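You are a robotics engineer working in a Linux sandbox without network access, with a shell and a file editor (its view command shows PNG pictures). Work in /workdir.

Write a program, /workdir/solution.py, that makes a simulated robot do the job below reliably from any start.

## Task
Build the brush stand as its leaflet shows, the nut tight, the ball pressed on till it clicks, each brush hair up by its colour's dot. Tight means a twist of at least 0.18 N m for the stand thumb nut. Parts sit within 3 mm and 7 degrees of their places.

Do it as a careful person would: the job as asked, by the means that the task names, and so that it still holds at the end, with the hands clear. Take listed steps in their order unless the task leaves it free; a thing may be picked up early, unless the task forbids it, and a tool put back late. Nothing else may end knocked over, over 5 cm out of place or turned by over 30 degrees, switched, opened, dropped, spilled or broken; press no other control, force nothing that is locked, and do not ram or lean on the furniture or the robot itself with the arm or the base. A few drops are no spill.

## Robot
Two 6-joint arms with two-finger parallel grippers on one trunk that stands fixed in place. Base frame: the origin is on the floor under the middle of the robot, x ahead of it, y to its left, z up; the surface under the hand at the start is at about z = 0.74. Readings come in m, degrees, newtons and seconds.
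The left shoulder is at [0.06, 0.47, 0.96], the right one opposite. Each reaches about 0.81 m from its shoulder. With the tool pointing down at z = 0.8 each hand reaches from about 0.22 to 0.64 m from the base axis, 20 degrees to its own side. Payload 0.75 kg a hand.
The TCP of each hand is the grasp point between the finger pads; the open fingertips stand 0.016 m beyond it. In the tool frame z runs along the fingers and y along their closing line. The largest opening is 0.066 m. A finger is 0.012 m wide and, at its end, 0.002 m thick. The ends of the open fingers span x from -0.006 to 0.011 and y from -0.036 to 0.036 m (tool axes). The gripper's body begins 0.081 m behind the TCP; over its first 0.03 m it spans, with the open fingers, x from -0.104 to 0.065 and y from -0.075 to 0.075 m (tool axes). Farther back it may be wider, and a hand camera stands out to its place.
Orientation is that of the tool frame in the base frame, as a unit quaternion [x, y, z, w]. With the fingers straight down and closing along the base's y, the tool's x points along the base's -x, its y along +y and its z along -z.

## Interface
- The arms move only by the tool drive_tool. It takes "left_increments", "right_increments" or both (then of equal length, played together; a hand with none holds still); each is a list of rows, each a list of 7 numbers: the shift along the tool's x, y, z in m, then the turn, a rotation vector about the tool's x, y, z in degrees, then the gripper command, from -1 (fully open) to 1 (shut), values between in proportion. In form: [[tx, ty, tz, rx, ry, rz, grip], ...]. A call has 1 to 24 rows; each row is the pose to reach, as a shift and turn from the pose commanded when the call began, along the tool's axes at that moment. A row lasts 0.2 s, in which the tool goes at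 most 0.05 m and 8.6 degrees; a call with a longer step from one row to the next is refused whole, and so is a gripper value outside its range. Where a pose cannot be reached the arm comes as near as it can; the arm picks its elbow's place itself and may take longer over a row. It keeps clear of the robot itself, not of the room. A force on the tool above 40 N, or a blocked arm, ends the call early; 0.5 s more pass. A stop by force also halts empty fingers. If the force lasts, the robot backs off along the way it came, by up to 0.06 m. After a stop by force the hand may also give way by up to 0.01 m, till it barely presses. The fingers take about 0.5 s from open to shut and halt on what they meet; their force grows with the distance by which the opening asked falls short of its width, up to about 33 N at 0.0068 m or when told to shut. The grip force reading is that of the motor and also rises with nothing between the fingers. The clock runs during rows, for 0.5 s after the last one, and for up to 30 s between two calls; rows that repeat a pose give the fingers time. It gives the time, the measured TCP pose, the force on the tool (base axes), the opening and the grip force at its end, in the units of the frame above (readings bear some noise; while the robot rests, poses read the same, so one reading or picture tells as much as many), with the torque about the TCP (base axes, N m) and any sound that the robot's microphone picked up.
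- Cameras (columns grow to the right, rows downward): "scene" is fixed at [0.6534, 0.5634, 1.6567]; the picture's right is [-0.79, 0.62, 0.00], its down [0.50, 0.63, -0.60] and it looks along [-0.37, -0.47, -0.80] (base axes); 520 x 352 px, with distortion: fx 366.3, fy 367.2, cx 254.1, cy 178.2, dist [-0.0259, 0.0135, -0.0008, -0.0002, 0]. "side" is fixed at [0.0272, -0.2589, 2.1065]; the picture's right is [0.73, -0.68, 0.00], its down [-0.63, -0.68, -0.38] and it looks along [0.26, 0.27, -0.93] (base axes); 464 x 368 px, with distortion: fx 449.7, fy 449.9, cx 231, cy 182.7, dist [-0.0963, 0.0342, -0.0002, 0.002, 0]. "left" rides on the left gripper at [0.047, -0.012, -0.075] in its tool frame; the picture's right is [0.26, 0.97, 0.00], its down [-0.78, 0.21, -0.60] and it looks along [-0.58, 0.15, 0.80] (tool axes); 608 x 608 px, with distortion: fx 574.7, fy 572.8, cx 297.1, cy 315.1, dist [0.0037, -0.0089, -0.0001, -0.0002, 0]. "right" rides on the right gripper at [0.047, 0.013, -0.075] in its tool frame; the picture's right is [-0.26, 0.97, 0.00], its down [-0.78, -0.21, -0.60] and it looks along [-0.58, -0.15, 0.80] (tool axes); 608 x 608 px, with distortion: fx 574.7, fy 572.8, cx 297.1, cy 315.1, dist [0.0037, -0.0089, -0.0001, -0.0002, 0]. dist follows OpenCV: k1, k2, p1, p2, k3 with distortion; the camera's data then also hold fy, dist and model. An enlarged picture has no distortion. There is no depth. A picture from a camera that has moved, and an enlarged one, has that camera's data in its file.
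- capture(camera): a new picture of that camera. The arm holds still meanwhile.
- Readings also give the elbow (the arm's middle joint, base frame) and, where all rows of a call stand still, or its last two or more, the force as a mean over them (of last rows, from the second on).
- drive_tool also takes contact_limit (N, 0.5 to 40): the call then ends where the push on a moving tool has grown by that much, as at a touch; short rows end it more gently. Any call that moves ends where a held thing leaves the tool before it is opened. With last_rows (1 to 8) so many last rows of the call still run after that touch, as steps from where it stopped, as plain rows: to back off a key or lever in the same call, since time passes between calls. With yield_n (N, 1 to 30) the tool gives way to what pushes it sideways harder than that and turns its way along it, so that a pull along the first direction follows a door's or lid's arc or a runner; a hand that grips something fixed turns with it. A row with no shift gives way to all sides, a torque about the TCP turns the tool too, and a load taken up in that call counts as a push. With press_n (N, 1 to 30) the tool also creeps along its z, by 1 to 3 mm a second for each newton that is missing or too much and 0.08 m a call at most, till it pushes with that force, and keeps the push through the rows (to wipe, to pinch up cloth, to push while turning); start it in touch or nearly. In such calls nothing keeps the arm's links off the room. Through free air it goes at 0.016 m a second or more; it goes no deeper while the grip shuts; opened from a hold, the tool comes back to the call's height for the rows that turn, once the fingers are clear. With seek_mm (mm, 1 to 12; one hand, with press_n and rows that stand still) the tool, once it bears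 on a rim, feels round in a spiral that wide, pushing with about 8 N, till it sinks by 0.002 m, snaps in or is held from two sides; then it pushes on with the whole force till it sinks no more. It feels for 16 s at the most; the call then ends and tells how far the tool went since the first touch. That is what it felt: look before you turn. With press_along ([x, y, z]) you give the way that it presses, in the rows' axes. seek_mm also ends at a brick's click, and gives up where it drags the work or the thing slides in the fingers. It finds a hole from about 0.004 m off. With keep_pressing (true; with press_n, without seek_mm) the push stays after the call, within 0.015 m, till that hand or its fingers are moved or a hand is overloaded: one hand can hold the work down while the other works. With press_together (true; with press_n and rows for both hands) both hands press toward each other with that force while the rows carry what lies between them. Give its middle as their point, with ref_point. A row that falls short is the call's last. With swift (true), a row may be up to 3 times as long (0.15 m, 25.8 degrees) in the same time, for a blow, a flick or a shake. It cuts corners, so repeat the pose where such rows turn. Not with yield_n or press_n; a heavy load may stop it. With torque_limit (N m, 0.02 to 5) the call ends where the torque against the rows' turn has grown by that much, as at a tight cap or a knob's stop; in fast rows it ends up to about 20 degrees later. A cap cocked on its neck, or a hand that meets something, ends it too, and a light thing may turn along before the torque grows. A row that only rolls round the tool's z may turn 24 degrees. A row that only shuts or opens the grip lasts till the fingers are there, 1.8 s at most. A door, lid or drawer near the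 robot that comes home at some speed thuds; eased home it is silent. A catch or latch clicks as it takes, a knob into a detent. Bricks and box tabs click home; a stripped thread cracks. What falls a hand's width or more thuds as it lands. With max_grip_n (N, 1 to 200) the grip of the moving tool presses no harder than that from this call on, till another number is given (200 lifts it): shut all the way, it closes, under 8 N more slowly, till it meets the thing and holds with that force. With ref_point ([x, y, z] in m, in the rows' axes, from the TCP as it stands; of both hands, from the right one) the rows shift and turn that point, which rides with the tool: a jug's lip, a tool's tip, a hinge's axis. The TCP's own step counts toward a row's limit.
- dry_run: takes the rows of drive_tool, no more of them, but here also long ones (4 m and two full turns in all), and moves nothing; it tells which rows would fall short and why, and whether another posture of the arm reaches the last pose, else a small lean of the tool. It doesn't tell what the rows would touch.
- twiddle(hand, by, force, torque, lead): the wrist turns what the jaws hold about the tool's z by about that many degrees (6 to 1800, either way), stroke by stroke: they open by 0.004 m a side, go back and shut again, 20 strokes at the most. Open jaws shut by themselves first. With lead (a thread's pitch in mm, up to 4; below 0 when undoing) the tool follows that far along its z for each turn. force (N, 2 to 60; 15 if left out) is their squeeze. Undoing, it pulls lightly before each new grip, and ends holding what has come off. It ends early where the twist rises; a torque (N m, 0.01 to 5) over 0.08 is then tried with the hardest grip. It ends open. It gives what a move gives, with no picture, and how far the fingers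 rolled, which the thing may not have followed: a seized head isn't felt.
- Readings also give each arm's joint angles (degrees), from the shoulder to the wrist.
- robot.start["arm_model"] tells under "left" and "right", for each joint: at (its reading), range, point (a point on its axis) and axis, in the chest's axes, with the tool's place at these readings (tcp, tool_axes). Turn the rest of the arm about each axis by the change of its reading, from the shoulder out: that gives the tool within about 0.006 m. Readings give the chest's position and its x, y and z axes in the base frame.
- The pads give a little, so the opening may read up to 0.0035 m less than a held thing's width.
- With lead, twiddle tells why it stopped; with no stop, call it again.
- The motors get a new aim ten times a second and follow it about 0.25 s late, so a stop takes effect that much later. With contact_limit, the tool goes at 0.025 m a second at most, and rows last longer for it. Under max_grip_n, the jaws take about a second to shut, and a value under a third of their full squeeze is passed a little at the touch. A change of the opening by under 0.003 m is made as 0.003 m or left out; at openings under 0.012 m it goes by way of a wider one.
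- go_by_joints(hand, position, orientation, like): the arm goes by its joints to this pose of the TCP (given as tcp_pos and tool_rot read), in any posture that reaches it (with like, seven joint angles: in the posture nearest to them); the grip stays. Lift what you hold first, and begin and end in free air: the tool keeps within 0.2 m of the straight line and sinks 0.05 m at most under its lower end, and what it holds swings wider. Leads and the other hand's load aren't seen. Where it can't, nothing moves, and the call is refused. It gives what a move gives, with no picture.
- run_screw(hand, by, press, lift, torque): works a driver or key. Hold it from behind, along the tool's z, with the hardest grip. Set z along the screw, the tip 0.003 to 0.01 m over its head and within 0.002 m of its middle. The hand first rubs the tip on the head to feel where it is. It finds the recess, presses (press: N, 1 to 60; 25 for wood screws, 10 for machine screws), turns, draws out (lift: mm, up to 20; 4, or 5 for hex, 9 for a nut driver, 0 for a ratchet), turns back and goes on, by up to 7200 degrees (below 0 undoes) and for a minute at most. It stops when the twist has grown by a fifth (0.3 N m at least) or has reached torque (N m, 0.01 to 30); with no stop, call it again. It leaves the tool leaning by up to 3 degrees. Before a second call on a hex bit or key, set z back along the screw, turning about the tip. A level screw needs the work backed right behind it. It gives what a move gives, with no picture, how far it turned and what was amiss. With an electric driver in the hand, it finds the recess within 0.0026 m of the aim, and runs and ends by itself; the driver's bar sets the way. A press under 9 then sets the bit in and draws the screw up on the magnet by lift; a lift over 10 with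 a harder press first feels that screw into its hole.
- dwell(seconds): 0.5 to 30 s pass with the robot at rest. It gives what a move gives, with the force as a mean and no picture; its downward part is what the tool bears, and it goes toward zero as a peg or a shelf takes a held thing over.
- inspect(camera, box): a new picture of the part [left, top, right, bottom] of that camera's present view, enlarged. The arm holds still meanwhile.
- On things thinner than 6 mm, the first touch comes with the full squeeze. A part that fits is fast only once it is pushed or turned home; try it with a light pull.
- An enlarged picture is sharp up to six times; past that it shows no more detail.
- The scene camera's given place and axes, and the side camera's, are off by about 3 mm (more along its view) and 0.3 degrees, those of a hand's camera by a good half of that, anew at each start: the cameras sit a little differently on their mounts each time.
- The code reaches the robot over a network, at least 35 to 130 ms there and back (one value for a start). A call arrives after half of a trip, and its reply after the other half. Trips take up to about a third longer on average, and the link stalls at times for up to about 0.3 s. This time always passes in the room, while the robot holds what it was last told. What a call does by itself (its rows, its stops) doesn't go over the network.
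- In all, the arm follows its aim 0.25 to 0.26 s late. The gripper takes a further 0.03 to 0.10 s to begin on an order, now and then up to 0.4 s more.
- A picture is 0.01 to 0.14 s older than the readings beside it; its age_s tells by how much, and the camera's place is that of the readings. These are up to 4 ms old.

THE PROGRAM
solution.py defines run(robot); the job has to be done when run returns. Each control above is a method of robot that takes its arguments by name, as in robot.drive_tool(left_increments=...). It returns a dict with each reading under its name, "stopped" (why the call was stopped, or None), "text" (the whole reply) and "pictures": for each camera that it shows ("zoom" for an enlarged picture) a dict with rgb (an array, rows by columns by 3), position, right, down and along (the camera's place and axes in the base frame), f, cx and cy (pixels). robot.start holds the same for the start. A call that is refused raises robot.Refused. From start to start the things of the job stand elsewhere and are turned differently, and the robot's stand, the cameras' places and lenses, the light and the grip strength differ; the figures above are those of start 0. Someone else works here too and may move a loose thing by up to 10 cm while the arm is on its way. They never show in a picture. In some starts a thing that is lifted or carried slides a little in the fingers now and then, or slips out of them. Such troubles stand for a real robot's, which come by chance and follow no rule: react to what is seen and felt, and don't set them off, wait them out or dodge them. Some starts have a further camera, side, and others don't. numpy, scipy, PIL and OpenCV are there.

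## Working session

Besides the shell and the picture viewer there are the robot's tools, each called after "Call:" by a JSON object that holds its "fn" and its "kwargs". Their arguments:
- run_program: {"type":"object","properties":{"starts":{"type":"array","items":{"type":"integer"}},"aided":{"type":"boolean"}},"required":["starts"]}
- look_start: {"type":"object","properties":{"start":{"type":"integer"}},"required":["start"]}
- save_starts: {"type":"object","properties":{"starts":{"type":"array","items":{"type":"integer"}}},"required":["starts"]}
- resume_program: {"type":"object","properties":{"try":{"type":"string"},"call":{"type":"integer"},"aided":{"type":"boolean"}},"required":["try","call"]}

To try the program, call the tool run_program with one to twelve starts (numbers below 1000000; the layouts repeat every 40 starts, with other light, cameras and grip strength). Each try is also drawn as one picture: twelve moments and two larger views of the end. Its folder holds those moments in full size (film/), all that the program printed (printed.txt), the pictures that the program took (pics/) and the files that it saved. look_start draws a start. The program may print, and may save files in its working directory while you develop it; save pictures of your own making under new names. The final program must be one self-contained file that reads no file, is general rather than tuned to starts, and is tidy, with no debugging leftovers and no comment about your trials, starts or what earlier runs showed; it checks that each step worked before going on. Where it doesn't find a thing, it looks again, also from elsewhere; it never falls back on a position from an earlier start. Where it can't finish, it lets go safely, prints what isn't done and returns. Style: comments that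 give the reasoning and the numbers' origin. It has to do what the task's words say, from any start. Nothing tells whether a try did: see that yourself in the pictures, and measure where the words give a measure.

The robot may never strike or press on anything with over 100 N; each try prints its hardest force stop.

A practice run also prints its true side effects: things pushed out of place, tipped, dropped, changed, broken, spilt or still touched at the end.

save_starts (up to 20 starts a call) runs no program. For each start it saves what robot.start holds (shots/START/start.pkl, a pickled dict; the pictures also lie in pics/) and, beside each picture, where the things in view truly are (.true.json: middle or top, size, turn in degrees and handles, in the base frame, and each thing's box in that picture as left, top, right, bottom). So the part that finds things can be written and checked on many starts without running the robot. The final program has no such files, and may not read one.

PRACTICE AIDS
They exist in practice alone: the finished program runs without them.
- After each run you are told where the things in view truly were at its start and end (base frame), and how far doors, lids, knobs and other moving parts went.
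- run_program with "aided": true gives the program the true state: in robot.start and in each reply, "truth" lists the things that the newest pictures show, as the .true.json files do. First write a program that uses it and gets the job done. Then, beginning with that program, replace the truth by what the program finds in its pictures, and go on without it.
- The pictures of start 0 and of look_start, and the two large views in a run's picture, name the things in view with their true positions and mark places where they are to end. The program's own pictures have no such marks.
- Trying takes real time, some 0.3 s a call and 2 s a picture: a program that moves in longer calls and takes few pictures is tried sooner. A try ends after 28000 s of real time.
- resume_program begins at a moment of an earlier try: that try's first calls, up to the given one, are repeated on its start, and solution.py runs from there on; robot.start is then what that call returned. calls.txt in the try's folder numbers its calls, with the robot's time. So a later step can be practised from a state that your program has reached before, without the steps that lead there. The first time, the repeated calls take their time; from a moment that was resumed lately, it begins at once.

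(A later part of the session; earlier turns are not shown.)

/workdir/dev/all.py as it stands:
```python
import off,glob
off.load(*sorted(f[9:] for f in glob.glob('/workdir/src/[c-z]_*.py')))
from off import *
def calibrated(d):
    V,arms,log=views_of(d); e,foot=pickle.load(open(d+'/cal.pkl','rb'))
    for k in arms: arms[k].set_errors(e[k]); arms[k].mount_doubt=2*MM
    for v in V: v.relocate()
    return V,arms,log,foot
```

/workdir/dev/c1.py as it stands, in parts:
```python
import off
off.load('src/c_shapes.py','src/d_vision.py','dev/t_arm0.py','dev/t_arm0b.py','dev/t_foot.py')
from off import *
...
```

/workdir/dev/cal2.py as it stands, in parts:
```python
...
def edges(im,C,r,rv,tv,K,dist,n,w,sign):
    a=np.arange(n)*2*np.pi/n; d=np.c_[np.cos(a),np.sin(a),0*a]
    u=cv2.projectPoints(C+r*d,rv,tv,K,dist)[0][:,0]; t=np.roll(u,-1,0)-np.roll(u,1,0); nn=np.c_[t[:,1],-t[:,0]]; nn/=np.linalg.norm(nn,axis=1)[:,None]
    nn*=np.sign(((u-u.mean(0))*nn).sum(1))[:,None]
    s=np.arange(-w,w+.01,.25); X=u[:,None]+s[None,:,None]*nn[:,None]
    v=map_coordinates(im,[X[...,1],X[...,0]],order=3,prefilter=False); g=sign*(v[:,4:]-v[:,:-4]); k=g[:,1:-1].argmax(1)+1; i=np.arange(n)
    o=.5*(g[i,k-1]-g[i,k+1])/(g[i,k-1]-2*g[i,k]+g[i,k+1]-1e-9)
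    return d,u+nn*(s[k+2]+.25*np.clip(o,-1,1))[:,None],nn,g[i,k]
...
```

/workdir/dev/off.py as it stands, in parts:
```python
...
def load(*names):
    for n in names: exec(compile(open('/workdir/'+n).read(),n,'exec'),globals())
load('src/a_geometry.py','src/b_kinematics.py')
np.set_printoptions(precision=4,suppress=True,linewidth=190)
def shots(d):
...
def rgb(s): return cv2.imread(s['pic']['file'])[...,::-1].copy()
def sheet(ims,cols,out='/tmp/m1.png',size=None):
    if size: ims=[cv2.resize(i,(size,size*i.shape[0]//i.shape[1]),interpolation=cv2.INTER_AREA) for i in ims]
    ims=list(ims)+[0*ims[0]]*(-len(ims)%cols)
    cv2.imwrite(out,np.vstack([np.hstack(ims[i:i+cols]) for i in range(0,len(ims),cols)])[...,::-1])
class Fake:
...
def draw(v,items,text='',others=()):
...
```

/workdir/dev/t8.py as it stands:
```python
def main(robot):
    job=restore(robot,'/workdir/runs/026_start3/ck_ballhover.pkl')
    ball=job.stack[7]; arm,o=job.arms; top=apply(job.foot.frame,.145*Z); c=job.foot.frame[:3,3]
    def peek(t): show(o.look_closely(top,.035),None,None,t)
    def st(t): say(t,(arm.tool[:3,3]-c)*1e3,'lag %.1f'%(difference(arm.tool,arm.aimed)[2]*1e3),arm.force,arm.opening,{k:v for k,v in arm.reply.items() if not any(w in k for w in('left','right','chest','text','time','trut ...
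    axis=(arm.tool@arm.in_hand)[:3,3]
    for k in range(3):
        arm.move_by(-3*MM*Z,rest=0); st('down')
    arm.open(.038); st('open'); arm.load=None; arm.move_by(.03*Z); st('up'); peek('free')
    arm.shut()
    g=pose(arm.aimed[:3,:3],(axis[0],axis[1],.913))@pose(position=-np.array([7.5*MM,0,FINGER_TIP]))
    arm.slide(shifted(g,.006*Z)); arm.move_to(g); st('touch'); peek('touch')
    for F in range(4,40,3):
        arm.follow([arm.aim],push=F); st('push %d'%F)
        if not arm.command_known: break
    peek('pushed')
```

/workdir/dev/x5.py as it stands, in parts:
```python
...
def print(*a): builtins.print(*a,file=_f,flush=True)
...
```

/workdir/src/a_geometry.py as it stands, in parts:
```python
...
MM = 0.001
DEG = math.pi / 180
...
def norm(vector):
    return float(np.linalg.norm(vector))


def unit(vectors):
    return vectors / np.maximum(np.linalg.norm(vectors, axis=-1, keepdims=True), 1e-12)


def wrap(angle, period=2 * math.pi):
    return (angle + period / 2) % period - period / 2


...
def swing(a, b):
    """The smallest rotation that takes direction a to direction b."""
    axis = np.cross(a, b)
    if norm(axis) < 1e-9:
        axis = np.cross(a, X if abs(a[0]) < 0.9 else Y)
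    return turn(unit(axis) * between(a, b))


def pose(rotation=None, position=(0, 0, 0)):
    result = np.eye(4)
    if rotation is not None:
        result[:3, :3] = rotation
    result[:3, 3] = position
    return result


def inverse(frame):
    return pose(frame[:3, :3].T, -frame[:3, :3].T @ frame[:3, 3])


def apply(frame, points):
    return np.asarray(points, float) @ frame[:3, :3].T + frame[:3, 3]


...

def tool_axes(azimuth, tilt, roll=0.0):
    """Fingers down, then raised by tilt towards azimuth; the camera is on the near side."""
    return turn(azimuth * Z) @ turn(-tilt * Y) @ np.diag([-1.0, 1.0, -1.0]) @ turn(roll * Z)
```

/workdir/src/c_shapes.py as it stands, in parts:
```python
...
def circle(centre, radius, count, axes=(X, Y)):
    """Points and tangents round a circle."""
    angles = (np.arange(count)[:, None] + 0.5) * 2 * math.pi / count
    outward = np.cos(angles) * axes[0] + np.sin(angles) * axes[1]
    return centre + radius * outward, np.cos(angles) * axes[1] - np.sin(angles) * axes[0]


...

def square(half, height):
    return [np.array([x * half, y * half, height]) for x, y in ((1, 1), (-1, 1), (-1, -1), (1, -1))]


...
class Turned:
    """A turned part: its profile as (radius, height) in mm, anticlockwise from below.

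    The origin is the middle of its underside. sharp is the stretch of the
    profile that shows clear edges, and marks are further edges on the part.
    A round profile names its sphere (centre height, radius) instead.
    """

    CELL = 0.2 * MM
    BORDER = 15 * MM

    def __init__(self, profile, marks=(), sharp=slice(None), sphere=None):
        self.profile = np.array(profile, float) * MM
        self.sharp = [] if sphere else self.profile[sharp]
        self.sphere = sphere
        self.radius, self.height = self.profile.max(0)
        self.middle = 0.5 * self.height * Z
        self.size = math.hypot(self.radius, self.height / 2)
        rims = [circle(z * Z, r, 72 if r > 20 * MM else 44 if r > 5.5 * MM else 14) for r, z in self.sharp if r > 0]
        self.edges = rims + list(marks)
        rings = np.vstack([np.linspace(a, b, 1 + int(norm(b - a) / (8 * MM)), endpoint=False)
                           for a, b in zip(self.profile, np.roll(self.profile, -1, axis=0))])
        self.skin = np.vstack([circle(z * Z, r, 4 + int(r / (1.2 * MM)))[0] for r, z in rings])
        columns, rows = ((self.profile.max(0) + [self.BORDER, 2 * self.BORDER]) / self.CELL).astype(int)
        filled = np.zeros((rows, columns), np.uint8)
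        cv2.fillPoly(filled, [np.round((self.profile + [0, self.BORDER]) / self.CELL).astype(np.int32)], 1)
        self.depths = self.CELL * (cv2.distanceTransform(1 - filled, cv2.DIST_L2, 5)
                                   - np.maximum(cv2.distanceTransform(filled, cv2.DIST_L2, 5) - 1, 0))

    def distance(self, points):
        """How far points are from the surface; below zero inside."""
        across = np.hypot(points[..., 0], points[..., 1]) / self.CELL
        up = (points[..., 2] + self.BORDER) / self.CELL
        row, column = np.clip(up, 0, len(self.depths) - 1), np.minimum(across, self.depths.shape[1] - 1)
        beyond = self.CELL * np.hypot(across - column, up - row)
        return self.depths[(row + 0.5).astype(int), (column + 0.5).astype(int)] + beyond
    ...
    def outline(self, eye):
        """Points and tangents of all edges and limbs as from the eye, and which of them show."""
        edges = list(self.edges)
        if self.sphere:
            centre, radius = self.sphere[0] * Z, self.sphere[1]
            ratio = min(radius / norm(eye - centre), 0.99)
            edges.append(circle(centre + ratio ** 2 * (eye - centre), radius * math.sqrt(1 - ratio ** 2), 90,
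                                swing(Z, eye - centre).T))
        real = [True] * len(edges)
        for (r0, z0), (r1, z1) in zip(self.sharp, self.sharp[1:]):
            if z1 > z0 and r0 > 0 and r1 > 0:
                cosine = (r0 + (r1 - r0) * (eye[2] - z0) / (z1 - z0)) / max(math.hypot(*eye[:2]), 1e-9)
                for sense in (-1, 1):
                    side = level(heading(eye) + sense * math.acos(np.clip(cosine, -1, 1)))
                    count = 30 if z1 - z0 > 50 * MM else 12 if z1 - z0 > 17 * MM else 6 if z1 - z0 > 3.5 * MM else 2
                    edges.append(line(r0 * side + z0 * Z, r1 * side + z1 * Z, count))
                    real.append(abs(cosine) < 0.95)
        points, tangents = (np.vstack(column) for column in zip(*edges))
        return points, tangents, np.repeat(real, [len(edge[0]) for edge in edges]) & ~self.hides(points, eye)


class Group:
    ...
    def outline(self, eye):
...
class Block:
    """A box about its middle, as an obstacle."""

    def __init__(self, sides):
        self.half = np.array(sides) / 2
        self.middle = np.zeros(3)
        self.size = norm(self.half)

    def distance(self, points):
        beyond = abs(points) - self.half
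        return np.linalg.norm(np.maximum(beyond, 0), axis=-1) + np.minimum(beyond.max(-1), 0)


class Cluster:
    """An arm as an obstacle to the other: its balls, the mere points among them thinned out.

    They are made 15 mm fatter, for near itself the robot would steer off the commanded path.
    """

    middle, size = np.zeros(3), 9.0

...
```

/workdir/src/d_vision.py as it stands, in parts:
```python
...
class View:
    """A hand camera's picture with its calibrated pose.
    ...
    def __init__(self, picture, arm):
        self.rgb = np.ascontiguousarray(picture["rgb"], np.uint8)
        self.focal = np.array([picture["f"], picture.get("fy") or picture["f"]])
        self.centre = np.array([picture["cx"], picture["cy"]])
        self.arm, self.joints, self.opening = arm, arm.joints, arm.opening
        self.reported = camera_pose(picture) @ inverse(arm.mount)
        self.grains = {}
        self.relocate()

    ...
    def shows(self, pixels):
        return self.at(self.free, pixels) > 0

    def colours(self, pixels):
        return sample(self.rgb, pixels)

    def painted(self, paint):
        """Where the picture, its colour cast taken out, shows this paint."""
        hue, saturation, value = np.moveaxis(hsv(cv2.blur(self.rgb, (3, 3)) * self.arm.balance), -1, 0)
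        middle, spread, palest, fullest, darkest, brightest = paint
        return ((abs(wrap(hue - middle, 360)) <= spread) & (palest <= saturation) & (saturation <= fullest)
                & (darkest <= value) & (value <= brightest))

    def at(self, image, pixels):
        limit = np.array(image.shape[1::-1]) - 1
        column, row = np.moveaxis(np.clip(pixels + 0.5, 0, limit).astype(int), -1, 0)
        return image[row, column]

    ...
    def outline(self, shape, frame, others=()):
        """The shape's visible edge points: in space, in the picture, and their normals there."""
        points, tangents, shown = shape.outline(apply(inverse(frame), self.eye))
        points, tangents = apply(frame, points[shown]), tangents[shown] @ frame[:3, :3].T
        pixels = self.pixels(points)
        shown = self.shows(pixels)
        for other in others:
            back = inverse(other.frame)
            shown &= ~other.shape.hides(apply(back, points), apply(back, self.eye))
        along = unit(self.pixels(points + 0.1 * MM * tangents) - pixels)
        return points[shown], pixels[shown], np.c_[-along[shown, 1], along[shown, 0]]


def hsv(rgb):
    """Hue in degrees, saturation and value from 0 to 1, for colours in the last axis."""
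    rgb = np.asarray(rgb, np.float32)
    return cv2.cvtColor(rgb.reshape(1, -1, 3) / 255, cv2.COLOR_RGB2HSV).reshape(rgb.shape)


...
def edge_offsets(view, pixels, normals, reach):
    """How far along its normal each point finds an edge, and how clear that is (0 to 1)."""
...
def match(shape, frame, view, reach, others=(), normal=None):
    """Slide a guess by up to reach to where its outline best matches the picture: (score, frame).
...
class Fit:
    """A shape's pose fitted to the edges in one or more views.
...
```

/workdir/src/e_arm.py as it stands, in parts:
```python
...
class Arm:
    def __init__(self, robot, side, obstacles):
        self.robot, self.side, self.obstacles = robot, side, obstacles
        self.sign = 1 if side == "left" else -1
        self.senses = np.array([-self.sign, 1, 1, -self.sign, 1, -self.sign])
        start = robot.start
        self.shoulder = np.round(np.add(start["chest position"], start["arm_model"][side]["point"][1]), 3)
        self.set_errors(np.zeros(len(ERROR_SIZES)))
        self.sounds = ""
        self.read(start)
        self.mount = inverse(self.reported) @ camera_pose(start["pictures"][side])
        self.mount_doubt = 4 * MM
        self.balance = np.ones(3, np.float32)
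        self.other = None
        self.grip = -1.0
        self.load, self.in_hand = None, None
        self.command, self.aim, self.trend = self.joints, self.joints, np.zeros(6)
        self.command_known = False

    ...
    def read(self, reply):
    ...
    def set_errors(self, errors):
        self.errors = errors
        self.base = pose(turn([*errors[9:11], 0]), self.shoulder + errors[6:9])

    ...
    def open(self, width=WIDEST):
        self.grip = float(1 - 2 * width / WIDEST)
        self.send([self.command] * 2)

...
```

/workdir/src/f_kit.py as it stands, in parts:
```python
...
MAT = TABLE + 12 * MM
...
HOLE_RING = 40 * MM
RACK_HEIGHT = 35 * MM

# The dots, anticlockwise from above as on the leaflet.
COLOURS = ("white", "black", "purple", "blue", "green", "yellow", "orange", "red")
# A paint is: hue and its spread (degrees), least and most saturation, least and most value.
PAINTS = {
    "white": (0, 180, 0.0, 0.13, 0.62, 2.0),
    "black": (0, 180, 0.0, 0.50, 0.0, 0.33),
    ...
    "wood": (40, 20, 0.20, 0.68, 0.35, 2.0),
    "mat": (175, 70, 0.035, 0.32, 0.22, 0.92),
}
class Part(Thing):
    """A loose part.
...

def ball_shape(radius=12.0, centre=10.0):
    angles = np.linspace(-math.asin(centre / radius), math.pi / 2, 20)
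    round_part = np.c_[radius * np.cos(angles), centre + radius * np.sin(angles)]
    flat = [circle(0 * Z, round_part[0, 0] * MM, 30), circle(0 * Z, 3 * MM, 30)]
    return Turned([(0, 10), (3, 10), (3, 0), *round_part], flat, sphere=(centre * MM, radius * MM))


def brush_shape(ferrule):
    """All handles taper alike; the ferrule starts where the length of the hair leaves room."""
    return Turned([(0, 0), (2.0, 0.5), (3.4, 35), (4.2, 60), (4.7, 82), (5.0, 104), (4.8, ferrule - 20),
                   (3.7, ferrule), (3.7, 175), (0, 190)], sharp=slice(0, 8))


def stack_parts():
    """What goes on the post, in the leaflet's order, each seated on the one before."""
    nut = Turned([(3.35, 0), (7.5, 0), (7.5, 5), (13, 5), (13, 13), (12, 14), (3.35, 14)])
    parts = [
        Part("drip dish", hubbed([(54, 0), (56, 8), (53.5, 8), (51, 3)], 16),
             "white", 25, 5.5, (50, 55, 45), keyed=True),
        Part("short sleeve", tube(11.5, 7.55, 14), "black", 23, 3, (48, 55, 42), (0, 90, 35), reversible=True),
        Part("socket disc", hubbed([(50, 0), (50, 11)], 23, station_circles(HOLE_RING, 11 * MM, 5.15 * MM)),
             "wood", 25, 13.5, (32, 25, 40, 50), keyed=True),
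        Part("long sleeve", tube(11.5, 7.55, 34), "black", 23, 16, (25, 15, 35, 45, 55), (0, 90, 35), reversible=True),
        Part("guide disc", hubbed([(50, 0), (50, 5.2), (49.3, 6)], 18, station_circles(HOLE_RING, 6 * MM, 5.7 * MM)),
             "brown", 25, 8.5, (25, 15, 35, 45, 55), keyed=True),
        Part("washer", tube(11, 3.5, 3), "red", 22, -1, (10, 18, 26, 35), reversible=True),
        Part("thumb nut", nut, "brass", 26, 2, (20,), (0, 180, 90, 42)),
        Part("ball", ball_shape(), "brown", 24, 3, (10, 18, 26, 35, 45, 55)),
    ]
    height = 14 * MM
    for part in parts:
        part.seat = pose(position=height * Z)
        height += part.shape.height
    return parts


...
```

```bash
cd /workdir && python - <<'E'
s=open('src/c_shapes.py').read()
s=s.replace('''    A round profile names its sphere (centre height, radius) instead.
''','''    A smooth part is convex and shows only its silhouette and marks.
''')
s=s.replace('''sharp=slice(None), sphere=None):
        self.profile = np.array(profile, float) * MM
        self.sharp = [] if sphere else self.profile[sharp]
        self.sphere = sphere
''','''sharp=slice(None), smooth=False):
        self.profile = np.array(profile, float) * MM
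        self.sharp = [] if smooth else self.profile[sharp]
        self.mesh = np.vstack([circle(z * Z, r, 32)[0] for r, z in self.profile]) if smooth else None
''')
a=s.index('        if self.sphere:'); b=s.index('        real = [True]')
s=s[:a]+'''        if self.mesh is not None:
            rays = (self.mesh - eye) @ swing(Z, self.middle - eye)
            corners = self.mesh[cv2.convexHull(np.float32(rays[:, :2] / rays[:, 2:]), returnPoints=False)[:, 0]]
            edges.append(around(corners, 90))
'''+s[b:]
s=s.replace('''def square(half, height):''','''def around(corners, count):
    """Evenly spaced points and tangents round a polygon."""
    sides = np.roll(corners, -1, axis=0) - corners
    ends = np.cumsum(np.linalg.norm(sides, axis=1))
    along = (np.arange(count) + 0.5) / count * ends[-1]
    side = np.searchsorted(ends, along)
    return (corners + sides)[side] - (ends[side] - along)[:, None] * unit(sides)[side], unit(sides)[side]


def square(half, height):''')
s=s.replace('''                                   - np.maximum(cv2.distanceTransform(filled, cv2.DIST_L2, 5) - 1, 0))
''','''                                   - np.maximum(cv2.distanceTransform(filled, cv2.DIST_L2, 5) - 1, 0))
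        self.tops = np.where(filled.any(0), self.CELL * (rows - 1 - filled[::-1].argmax(0)) - self.BORDER, -1)

    def top(self, points):
        """The height of its top over or under points; far below where it has none."""
        across = np.hypot(points[..., 0], points[..., 1]) / self.CELL
        return self.tops[np.minimum(across.astype(int), len(self.tops) - 1)]
''')
s=s.replace('''        return np.linalg.norm(np.maximum(beyond, 0), axis=-1) + np.minimum(beyond.max(-1), 0)
''','''        return np.linalg.norm(np.maximum(beyond, 0), axis=-1) + np.minimum(beyond.max(-1), 0)

    def top(self, points):
        return np.where((abs(points[..., :2]) < self.half[:2]).all(-1), self.half[2], -1)

    def hides(self, points, eye):
        # A millimetre is taken off each side, so that what lies against the box stays in sight.
        slabs = (np.array([[[-1]], [[1]]]) * (self.half - MM) - points) / (eye - points + 1e-12)
        return np.maximum(slabs.min(0).max(1), 0) < slabs.max(0).min(1)
''').replace('"""A box about its middle, as an obstacle."""','"""A box about its middle."""')
open('src/c_shapes.py','w').write(s)

s=open('src/d_vision.py').read()
a=s.index('    def painted(self'); b=s.index('    def at(self')
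s=s[:a]+'''    def balance(self, board):
        """Take out colour cast and exposure, with the board as a grey card: its commonest colour."""
        pixels = self.pixels(apply(board, grid(BOARD_SIDES, 20 * MM).reshape(-1, 3)))
        colours = self.colours(pixels[self.shows(pixels)])
        alike = cdist(colours, colours) < 22
        if len(colours) > 60 and alike.sum(1).max() > 0.35 * len(colours):
            self.arm.gains = BOARD_GREY / np.maximum(colours[alike[alike.sum(1).argmax()]].mean(0), 1)
        self.tones = hsv(cv2.blur(self.rgb, (3, 3)) * np.float32(self.arm.gains))

    def painted(self, paint, pixels=None):
        """Whether the balanced picture shows this paint, at these pixels or at all of them."""
        hue, saturation, value = np.moveaxis(self.tones if pixels is None else self.at(self.tones, pixels), -1, 0)
        middle, spread, palest, fullest, darkest, brightest = paint
        return ((abs(wrap(hue - middle, 360)) <= spread) & (palest <= saturation) & (saturation <= fullest)
                & (darkest <= value) & (value <= brightest))

'''+s[b:]
s=s.replace("        self.grains = {}\n","        self.grains, self.tones = {}, None\n")
s=s.replace('''        shown = self.shows(pixels)
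        for other in others:
            back = inverse(other.frame)
            shown &= ~other.shape.hides(apply(back, points), apply(back, self.eye))
        along''','''        shown = self.sees(points, others)
        along''')
s=s.replace('''    def colours(self, pixels):''','''    def sees(self, points, others):
        """Which points are in the picture and not hidden by those other things."""
        shown = self.shows(self.pixels(points))
        rays = unit(points - self.eye)
        for other in others:
            towards = other.middle - self.eye
            if ((rays @ towards) ** 2 > towards @ towards - other.shape.size ** 2).any():
                back = inverse(other.frame)
                shown &= ~other.shape.hides(apply(back, points), apply(back, self.eye))
        return shown

    def colours(self, pixels):''')
open('src/d_vision.py','w').write(s)

s=open('src/e_arm.py').read()
s=s.replace("self.balance = np.ones(3, np.float32)","self.gains = np.ones(3)")
open('src/e_arm.py','w').write(s)

s=open('src/a_geometry.py').read()
s=s.replace('''def tool_axes(''','''def grid(sides, step):
    """Points that fill a level rectangle about the origin, indexed by x and y."""
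    xs, ys = (step * np.arange(-(side / 2 // step), side / 2 // step + 1) for side in sides)
    return np.stack(np.broadcast_arrays(xs[:, None], ys[None], 0.0), -1)


def tool_axes(''')
open('src/a_geometry.py','w').write(s)

s=open('src/f_kit.py').read()
a=s.index('def ball_shape'); b=s.index('def brush_shape')
s=s[:a]+'''def ball_shape():
    """It is turned in six bands, and can rest on each; its hole is in the flat one."""
    marks = [circle(0 * Z, 7 * MM, 30), circle(0 * Z, 4.5 * MM, 20), circle(1.5 * MM * Z, 3.2 * MM, 20)]
    return Turned([(0, 9), (3.2, 9), (3.2, 1.5), (4.5, 0), (7, 0), (10.5, 4), (12, 10), (10.5, 16), (6, 20.5), (0, 22)],
                  marks, smooth=True)


'''+s[b:]
s=s.replace('''RACK_HEIGHT = 35 * MM
''','''RACK_HEIGHT = 35 * MM
BOARD_SIDES = (0.32, 0.80)
BOARD_GREY = np.array([128.0, 135.0, 133.0])
# The leaflet is an A3 tent card whose face leans back by 35 degrees.
LEAFLET_SIDES = (0.297, 0.42)
LEAFLET_LEAN = 35 * DEG
''')
s=s.replace('''    "mat": (175, 70, 0.035, 0.32, 0.22, 0.92),''','''    "grey": (0, 180, 0.0, 0.16, 0.3, 2.0),''').replace('(0, 180, 0.0, 0.13, 0.62, 2.0)','(0, 180, 0.0, 0.14, 0.63, 2.0)')
s=s.replace('''Part("ball", ball_shape(), "brown", 24, 3, (10, 18, 26, 35, 45, 55)),''','''Part("ball", ball_shape(), "brown", 24, 3, (10, 18, 26, 35, 45), (0, 49, 76, 104, 135, 166)),''')
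s=s.replace('26, 2, (20,), (0, 180, 90, 42))','26, 2, (18, 26, 35, 45), (0, 42, 90, 180))')
open('src/f_kit.py','w').write(s)
E
cat > dev/b2.py <<'E'
from all import *
from scipy.optimize import minimize
st=pickle.load(open('/workdir/runs/026_start3/ck_ballhover.pkl','rb'))
def get(d):
    S,log=shots(d); log[0][2].update(st['start']); arms={k:Arm(Fake(log),k,lambda:[]) for k in('left','right')}; V=[]
    for a,s in zip(arms.values(),st['arms']): a.mount=s['mount']; a.set_errors(s['errors']); a.mount_doubt=1*MM
    for s in S:
        if s['zoom']: A=arms[s['cam']]; A.read(s['read']); v=View(dict(s['pic'],rgb=rgb(s)),A); v.shot=s; V.append(v)
    return V
B=ball_shape()
items=[(v,v.shot['notes']['frame']) for v in get('/workdir/runs/027_start3')[:2]]+[(v,pose(position=(.466,.013,.8905))) for v in get('/workdir/runs/028_start3')[:1]]+[(v,pose(position=(.279,.077,MAT))) for v in get('/workdir/runs/026_start3')[1:4:2]]
def mk(p): return Turned([(0,9),(3.2,9),(3.2,1.5),(4.5,0),(p[0],0),(p[1],p[2]),(12,p[3]),(p[4],p[5]),(p[6],p[7]),(0,22)],[circle(0*Z,p[0]*MM,30),circle(0*Z,p[8]*MM,20),circle(p[10]*MM*Z,p[9]*MM,20)],smooth=True)
p=np.array([7,10.5,4,10,10.5,16,6,20.5,4.5,3.2,1.5])
F=[match(B,f,v,6*MM)[1] for v,f in items]
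for it in range(4):
    B=mk(p); fits=[Fit(B,f,[v],[3*MM]*3+[2*DEG]*3,reach=10) for (v,_),f in zip(items,F)]; F=[f.frame for f in fits]; print(p.round(2),[round(f.support,2) for f in fits])
    def cost(q):
        B=mk(q); c=0
        for (v,_),f in zip(items,F):
            _,px,n=v.outline(B,f); o,w=edge_offsets(v,px,n,8); c-=(w/(1+(o/2)**2)).mean()
        return c
    for k in range(len(p)): p=min((p+np.eye(len(p))[k]*d for d in(0,-.1,.1,-.25,.25,-.5,.5)),key=cost)
sheet([draw(v,[(B,f)]) for (v,_),f in zip(items,F)],5,size=330)
E
cd dev && python b2.py
```

```text
[ 7.  10.5  4.  10.  10.5 16.   6.  20.5  4.5  3.2  1.5] [0.65, 0.51, 0.67, 0.2, 0.17]
[ 7.  10.5  4.  10.1 10.6 15.9  6.5 20.5  4.4  3.7  1.5] [0.62, 0.66, 0.76, 0.27, 0.17]
[ 7.   10.5   4.   10.   10.6  15.9   6.75 20.4   4.3   3.7   1.5 ] [0.66, 0.65, 0.83, 0.28, 0.21]
[ 7.   10.5   4.   10.   10.6  15.9   6.75 20.4   4.3   3.7   1.5 ] [0.66, 0.65, 0.82, 0.32, 0.2]
```

View /tmp/m1.png

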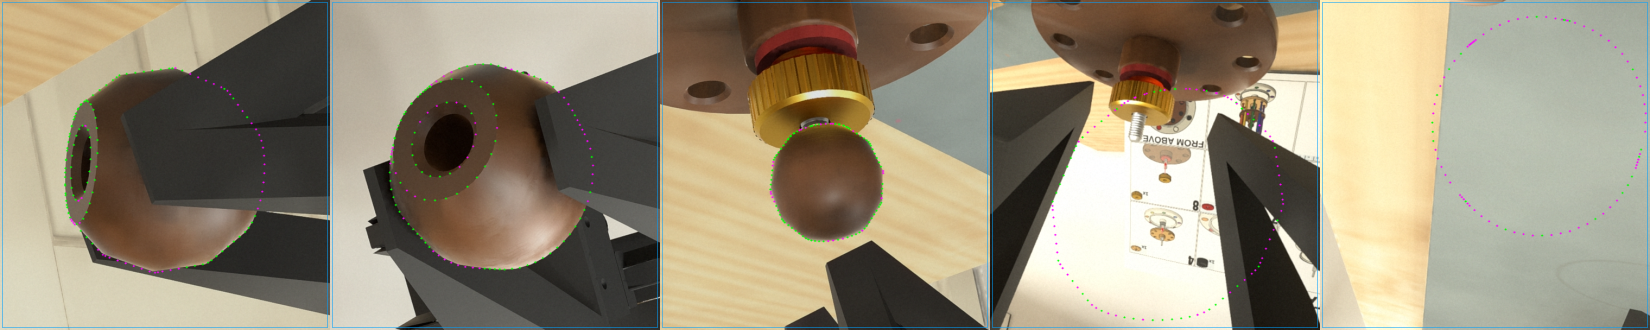

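```bash
cd /workdir && python - <<'E'
import pickle,numpy as np
L=pickle.load(open('runs/026_start3/log.pkl','rb'))
for n,k,r in L:
    if 20<=r.get('call',0)<=32 and 'time_s' in r: print(r['call'],n,len(k.get('left_increments',[])),np.round(k.get('like',0)),np.round(k.get('position',0),3),r['left_tcp_pos'],r['left_joint angles'],r['stopped'],[l for l in r['text'].split('\n') if not l.startswith(('left_','right','chest','time'))])
    elif 20<=r.get('call',0)<=32: print(r['call'],n,k)
E
python - <<'E'
import cv2
a=cv2.imread('/workdir/shots/0/pics/000_side.png'); b=cv2.imread('/workdir/shots/0/pics/000_scene.png')
import numpy as np
cv2.imwrite('/tmp/m1.png',np.hstack([cv2.resize(a,(696,552)),cv2.resize(b,(815,552))]))
E
```

```text
20 capture {'camera': 'left'}
21 drive_tool 3 0 0 [0.4378, 0.0367, 0.9802] [50.8, 17.2, 0.0, 98.1, -24.3, 13.4, 31.1] None ["left joints allow a turn about the tool's z of: [210.0, -140.0]"]
22 go_by_joints 0 [ 61.  18.   0. 109.  10.  -3.   9.] [ 0.329 -0.013  0.935] [0.3296, -0.0106, 0.9306] [60.8, 18.0, 0.0, 109.5, 4.2, -2.5, 14.7] None []
23 go_by_joints 0 [ 71.  19.   0. 121.  45. -20. -13.] [0.265 0.011 0.875] [0.2645, 0.0114, 0.8717] [71.3, 19.6, 0.0, 121.5, 45.0, -19.4, -12.8] None []
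24 drive_tool 5 0 0 [0.2416, 0.0623, 0.8286] [77.4, 21.1, 0.0, 128.5, 66.2, -28.9, -26.8] None ["left hand out of reach, approached as far as the arm can: row 4 (row 4: the arm would meet the robot's body; short by 0.03 m and 6.0 degrees)", "left joints allow a turn about the tool's z of: [0.0, -40.0]"]
25 inspect {'camera': 'left', 'box': [442, 6, 608, 172]}
26 drive_tool 19 0 0 [0.2873, 0.0827, 0.8262] [41.7, 27.1, 0.0, 124.2, -78.2, -44.8, 38.1] None ["left joints allow a turn about the tool's z of: [210.0, -130.0]"]
27 inspect {'camera': 'left', 'box': [211, 0, 433, 222]}
28 drive_tool 3 0 0 [0.2985, 0.0309, 0.8544] [43.0, 32.6, 0.0, 112.6, -79.9, -53.9, 42.7] None ["left joints allow a turn about the tool's z of: [210.0, -130.0]"]
29 go_by_joints 0 [ 48.  26.   0. 116. -52. -12.  26.] [0.378 0.065 0.835] [0.3767, 0.0686, 0.82] [47.9, 27.3, 0.0, 115.7, -51.8, -12.5, 25.4] None []
30 go_by_joints 0 [ 55.  25.   0. 107. -25.  21.  13.] [0.372 0.081 0.832] [0.3686, 0.089, 0.813] [54.6, 26.8, 0.0, 107.9, -25.7, 20.8, 13.1] None []
31 drive_tool 5 0 0 [0.2674, 0.0888, 0.8328] [60.9, 25.4, 0.0, 99.7, 1.4, 53.1, -0.2] None ["left joints allow a turn about the tool's z of: [170.0, -170.0]"]
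32 inspect {'camera': 'left', 'box': [221, 119, 355, 253]}
```

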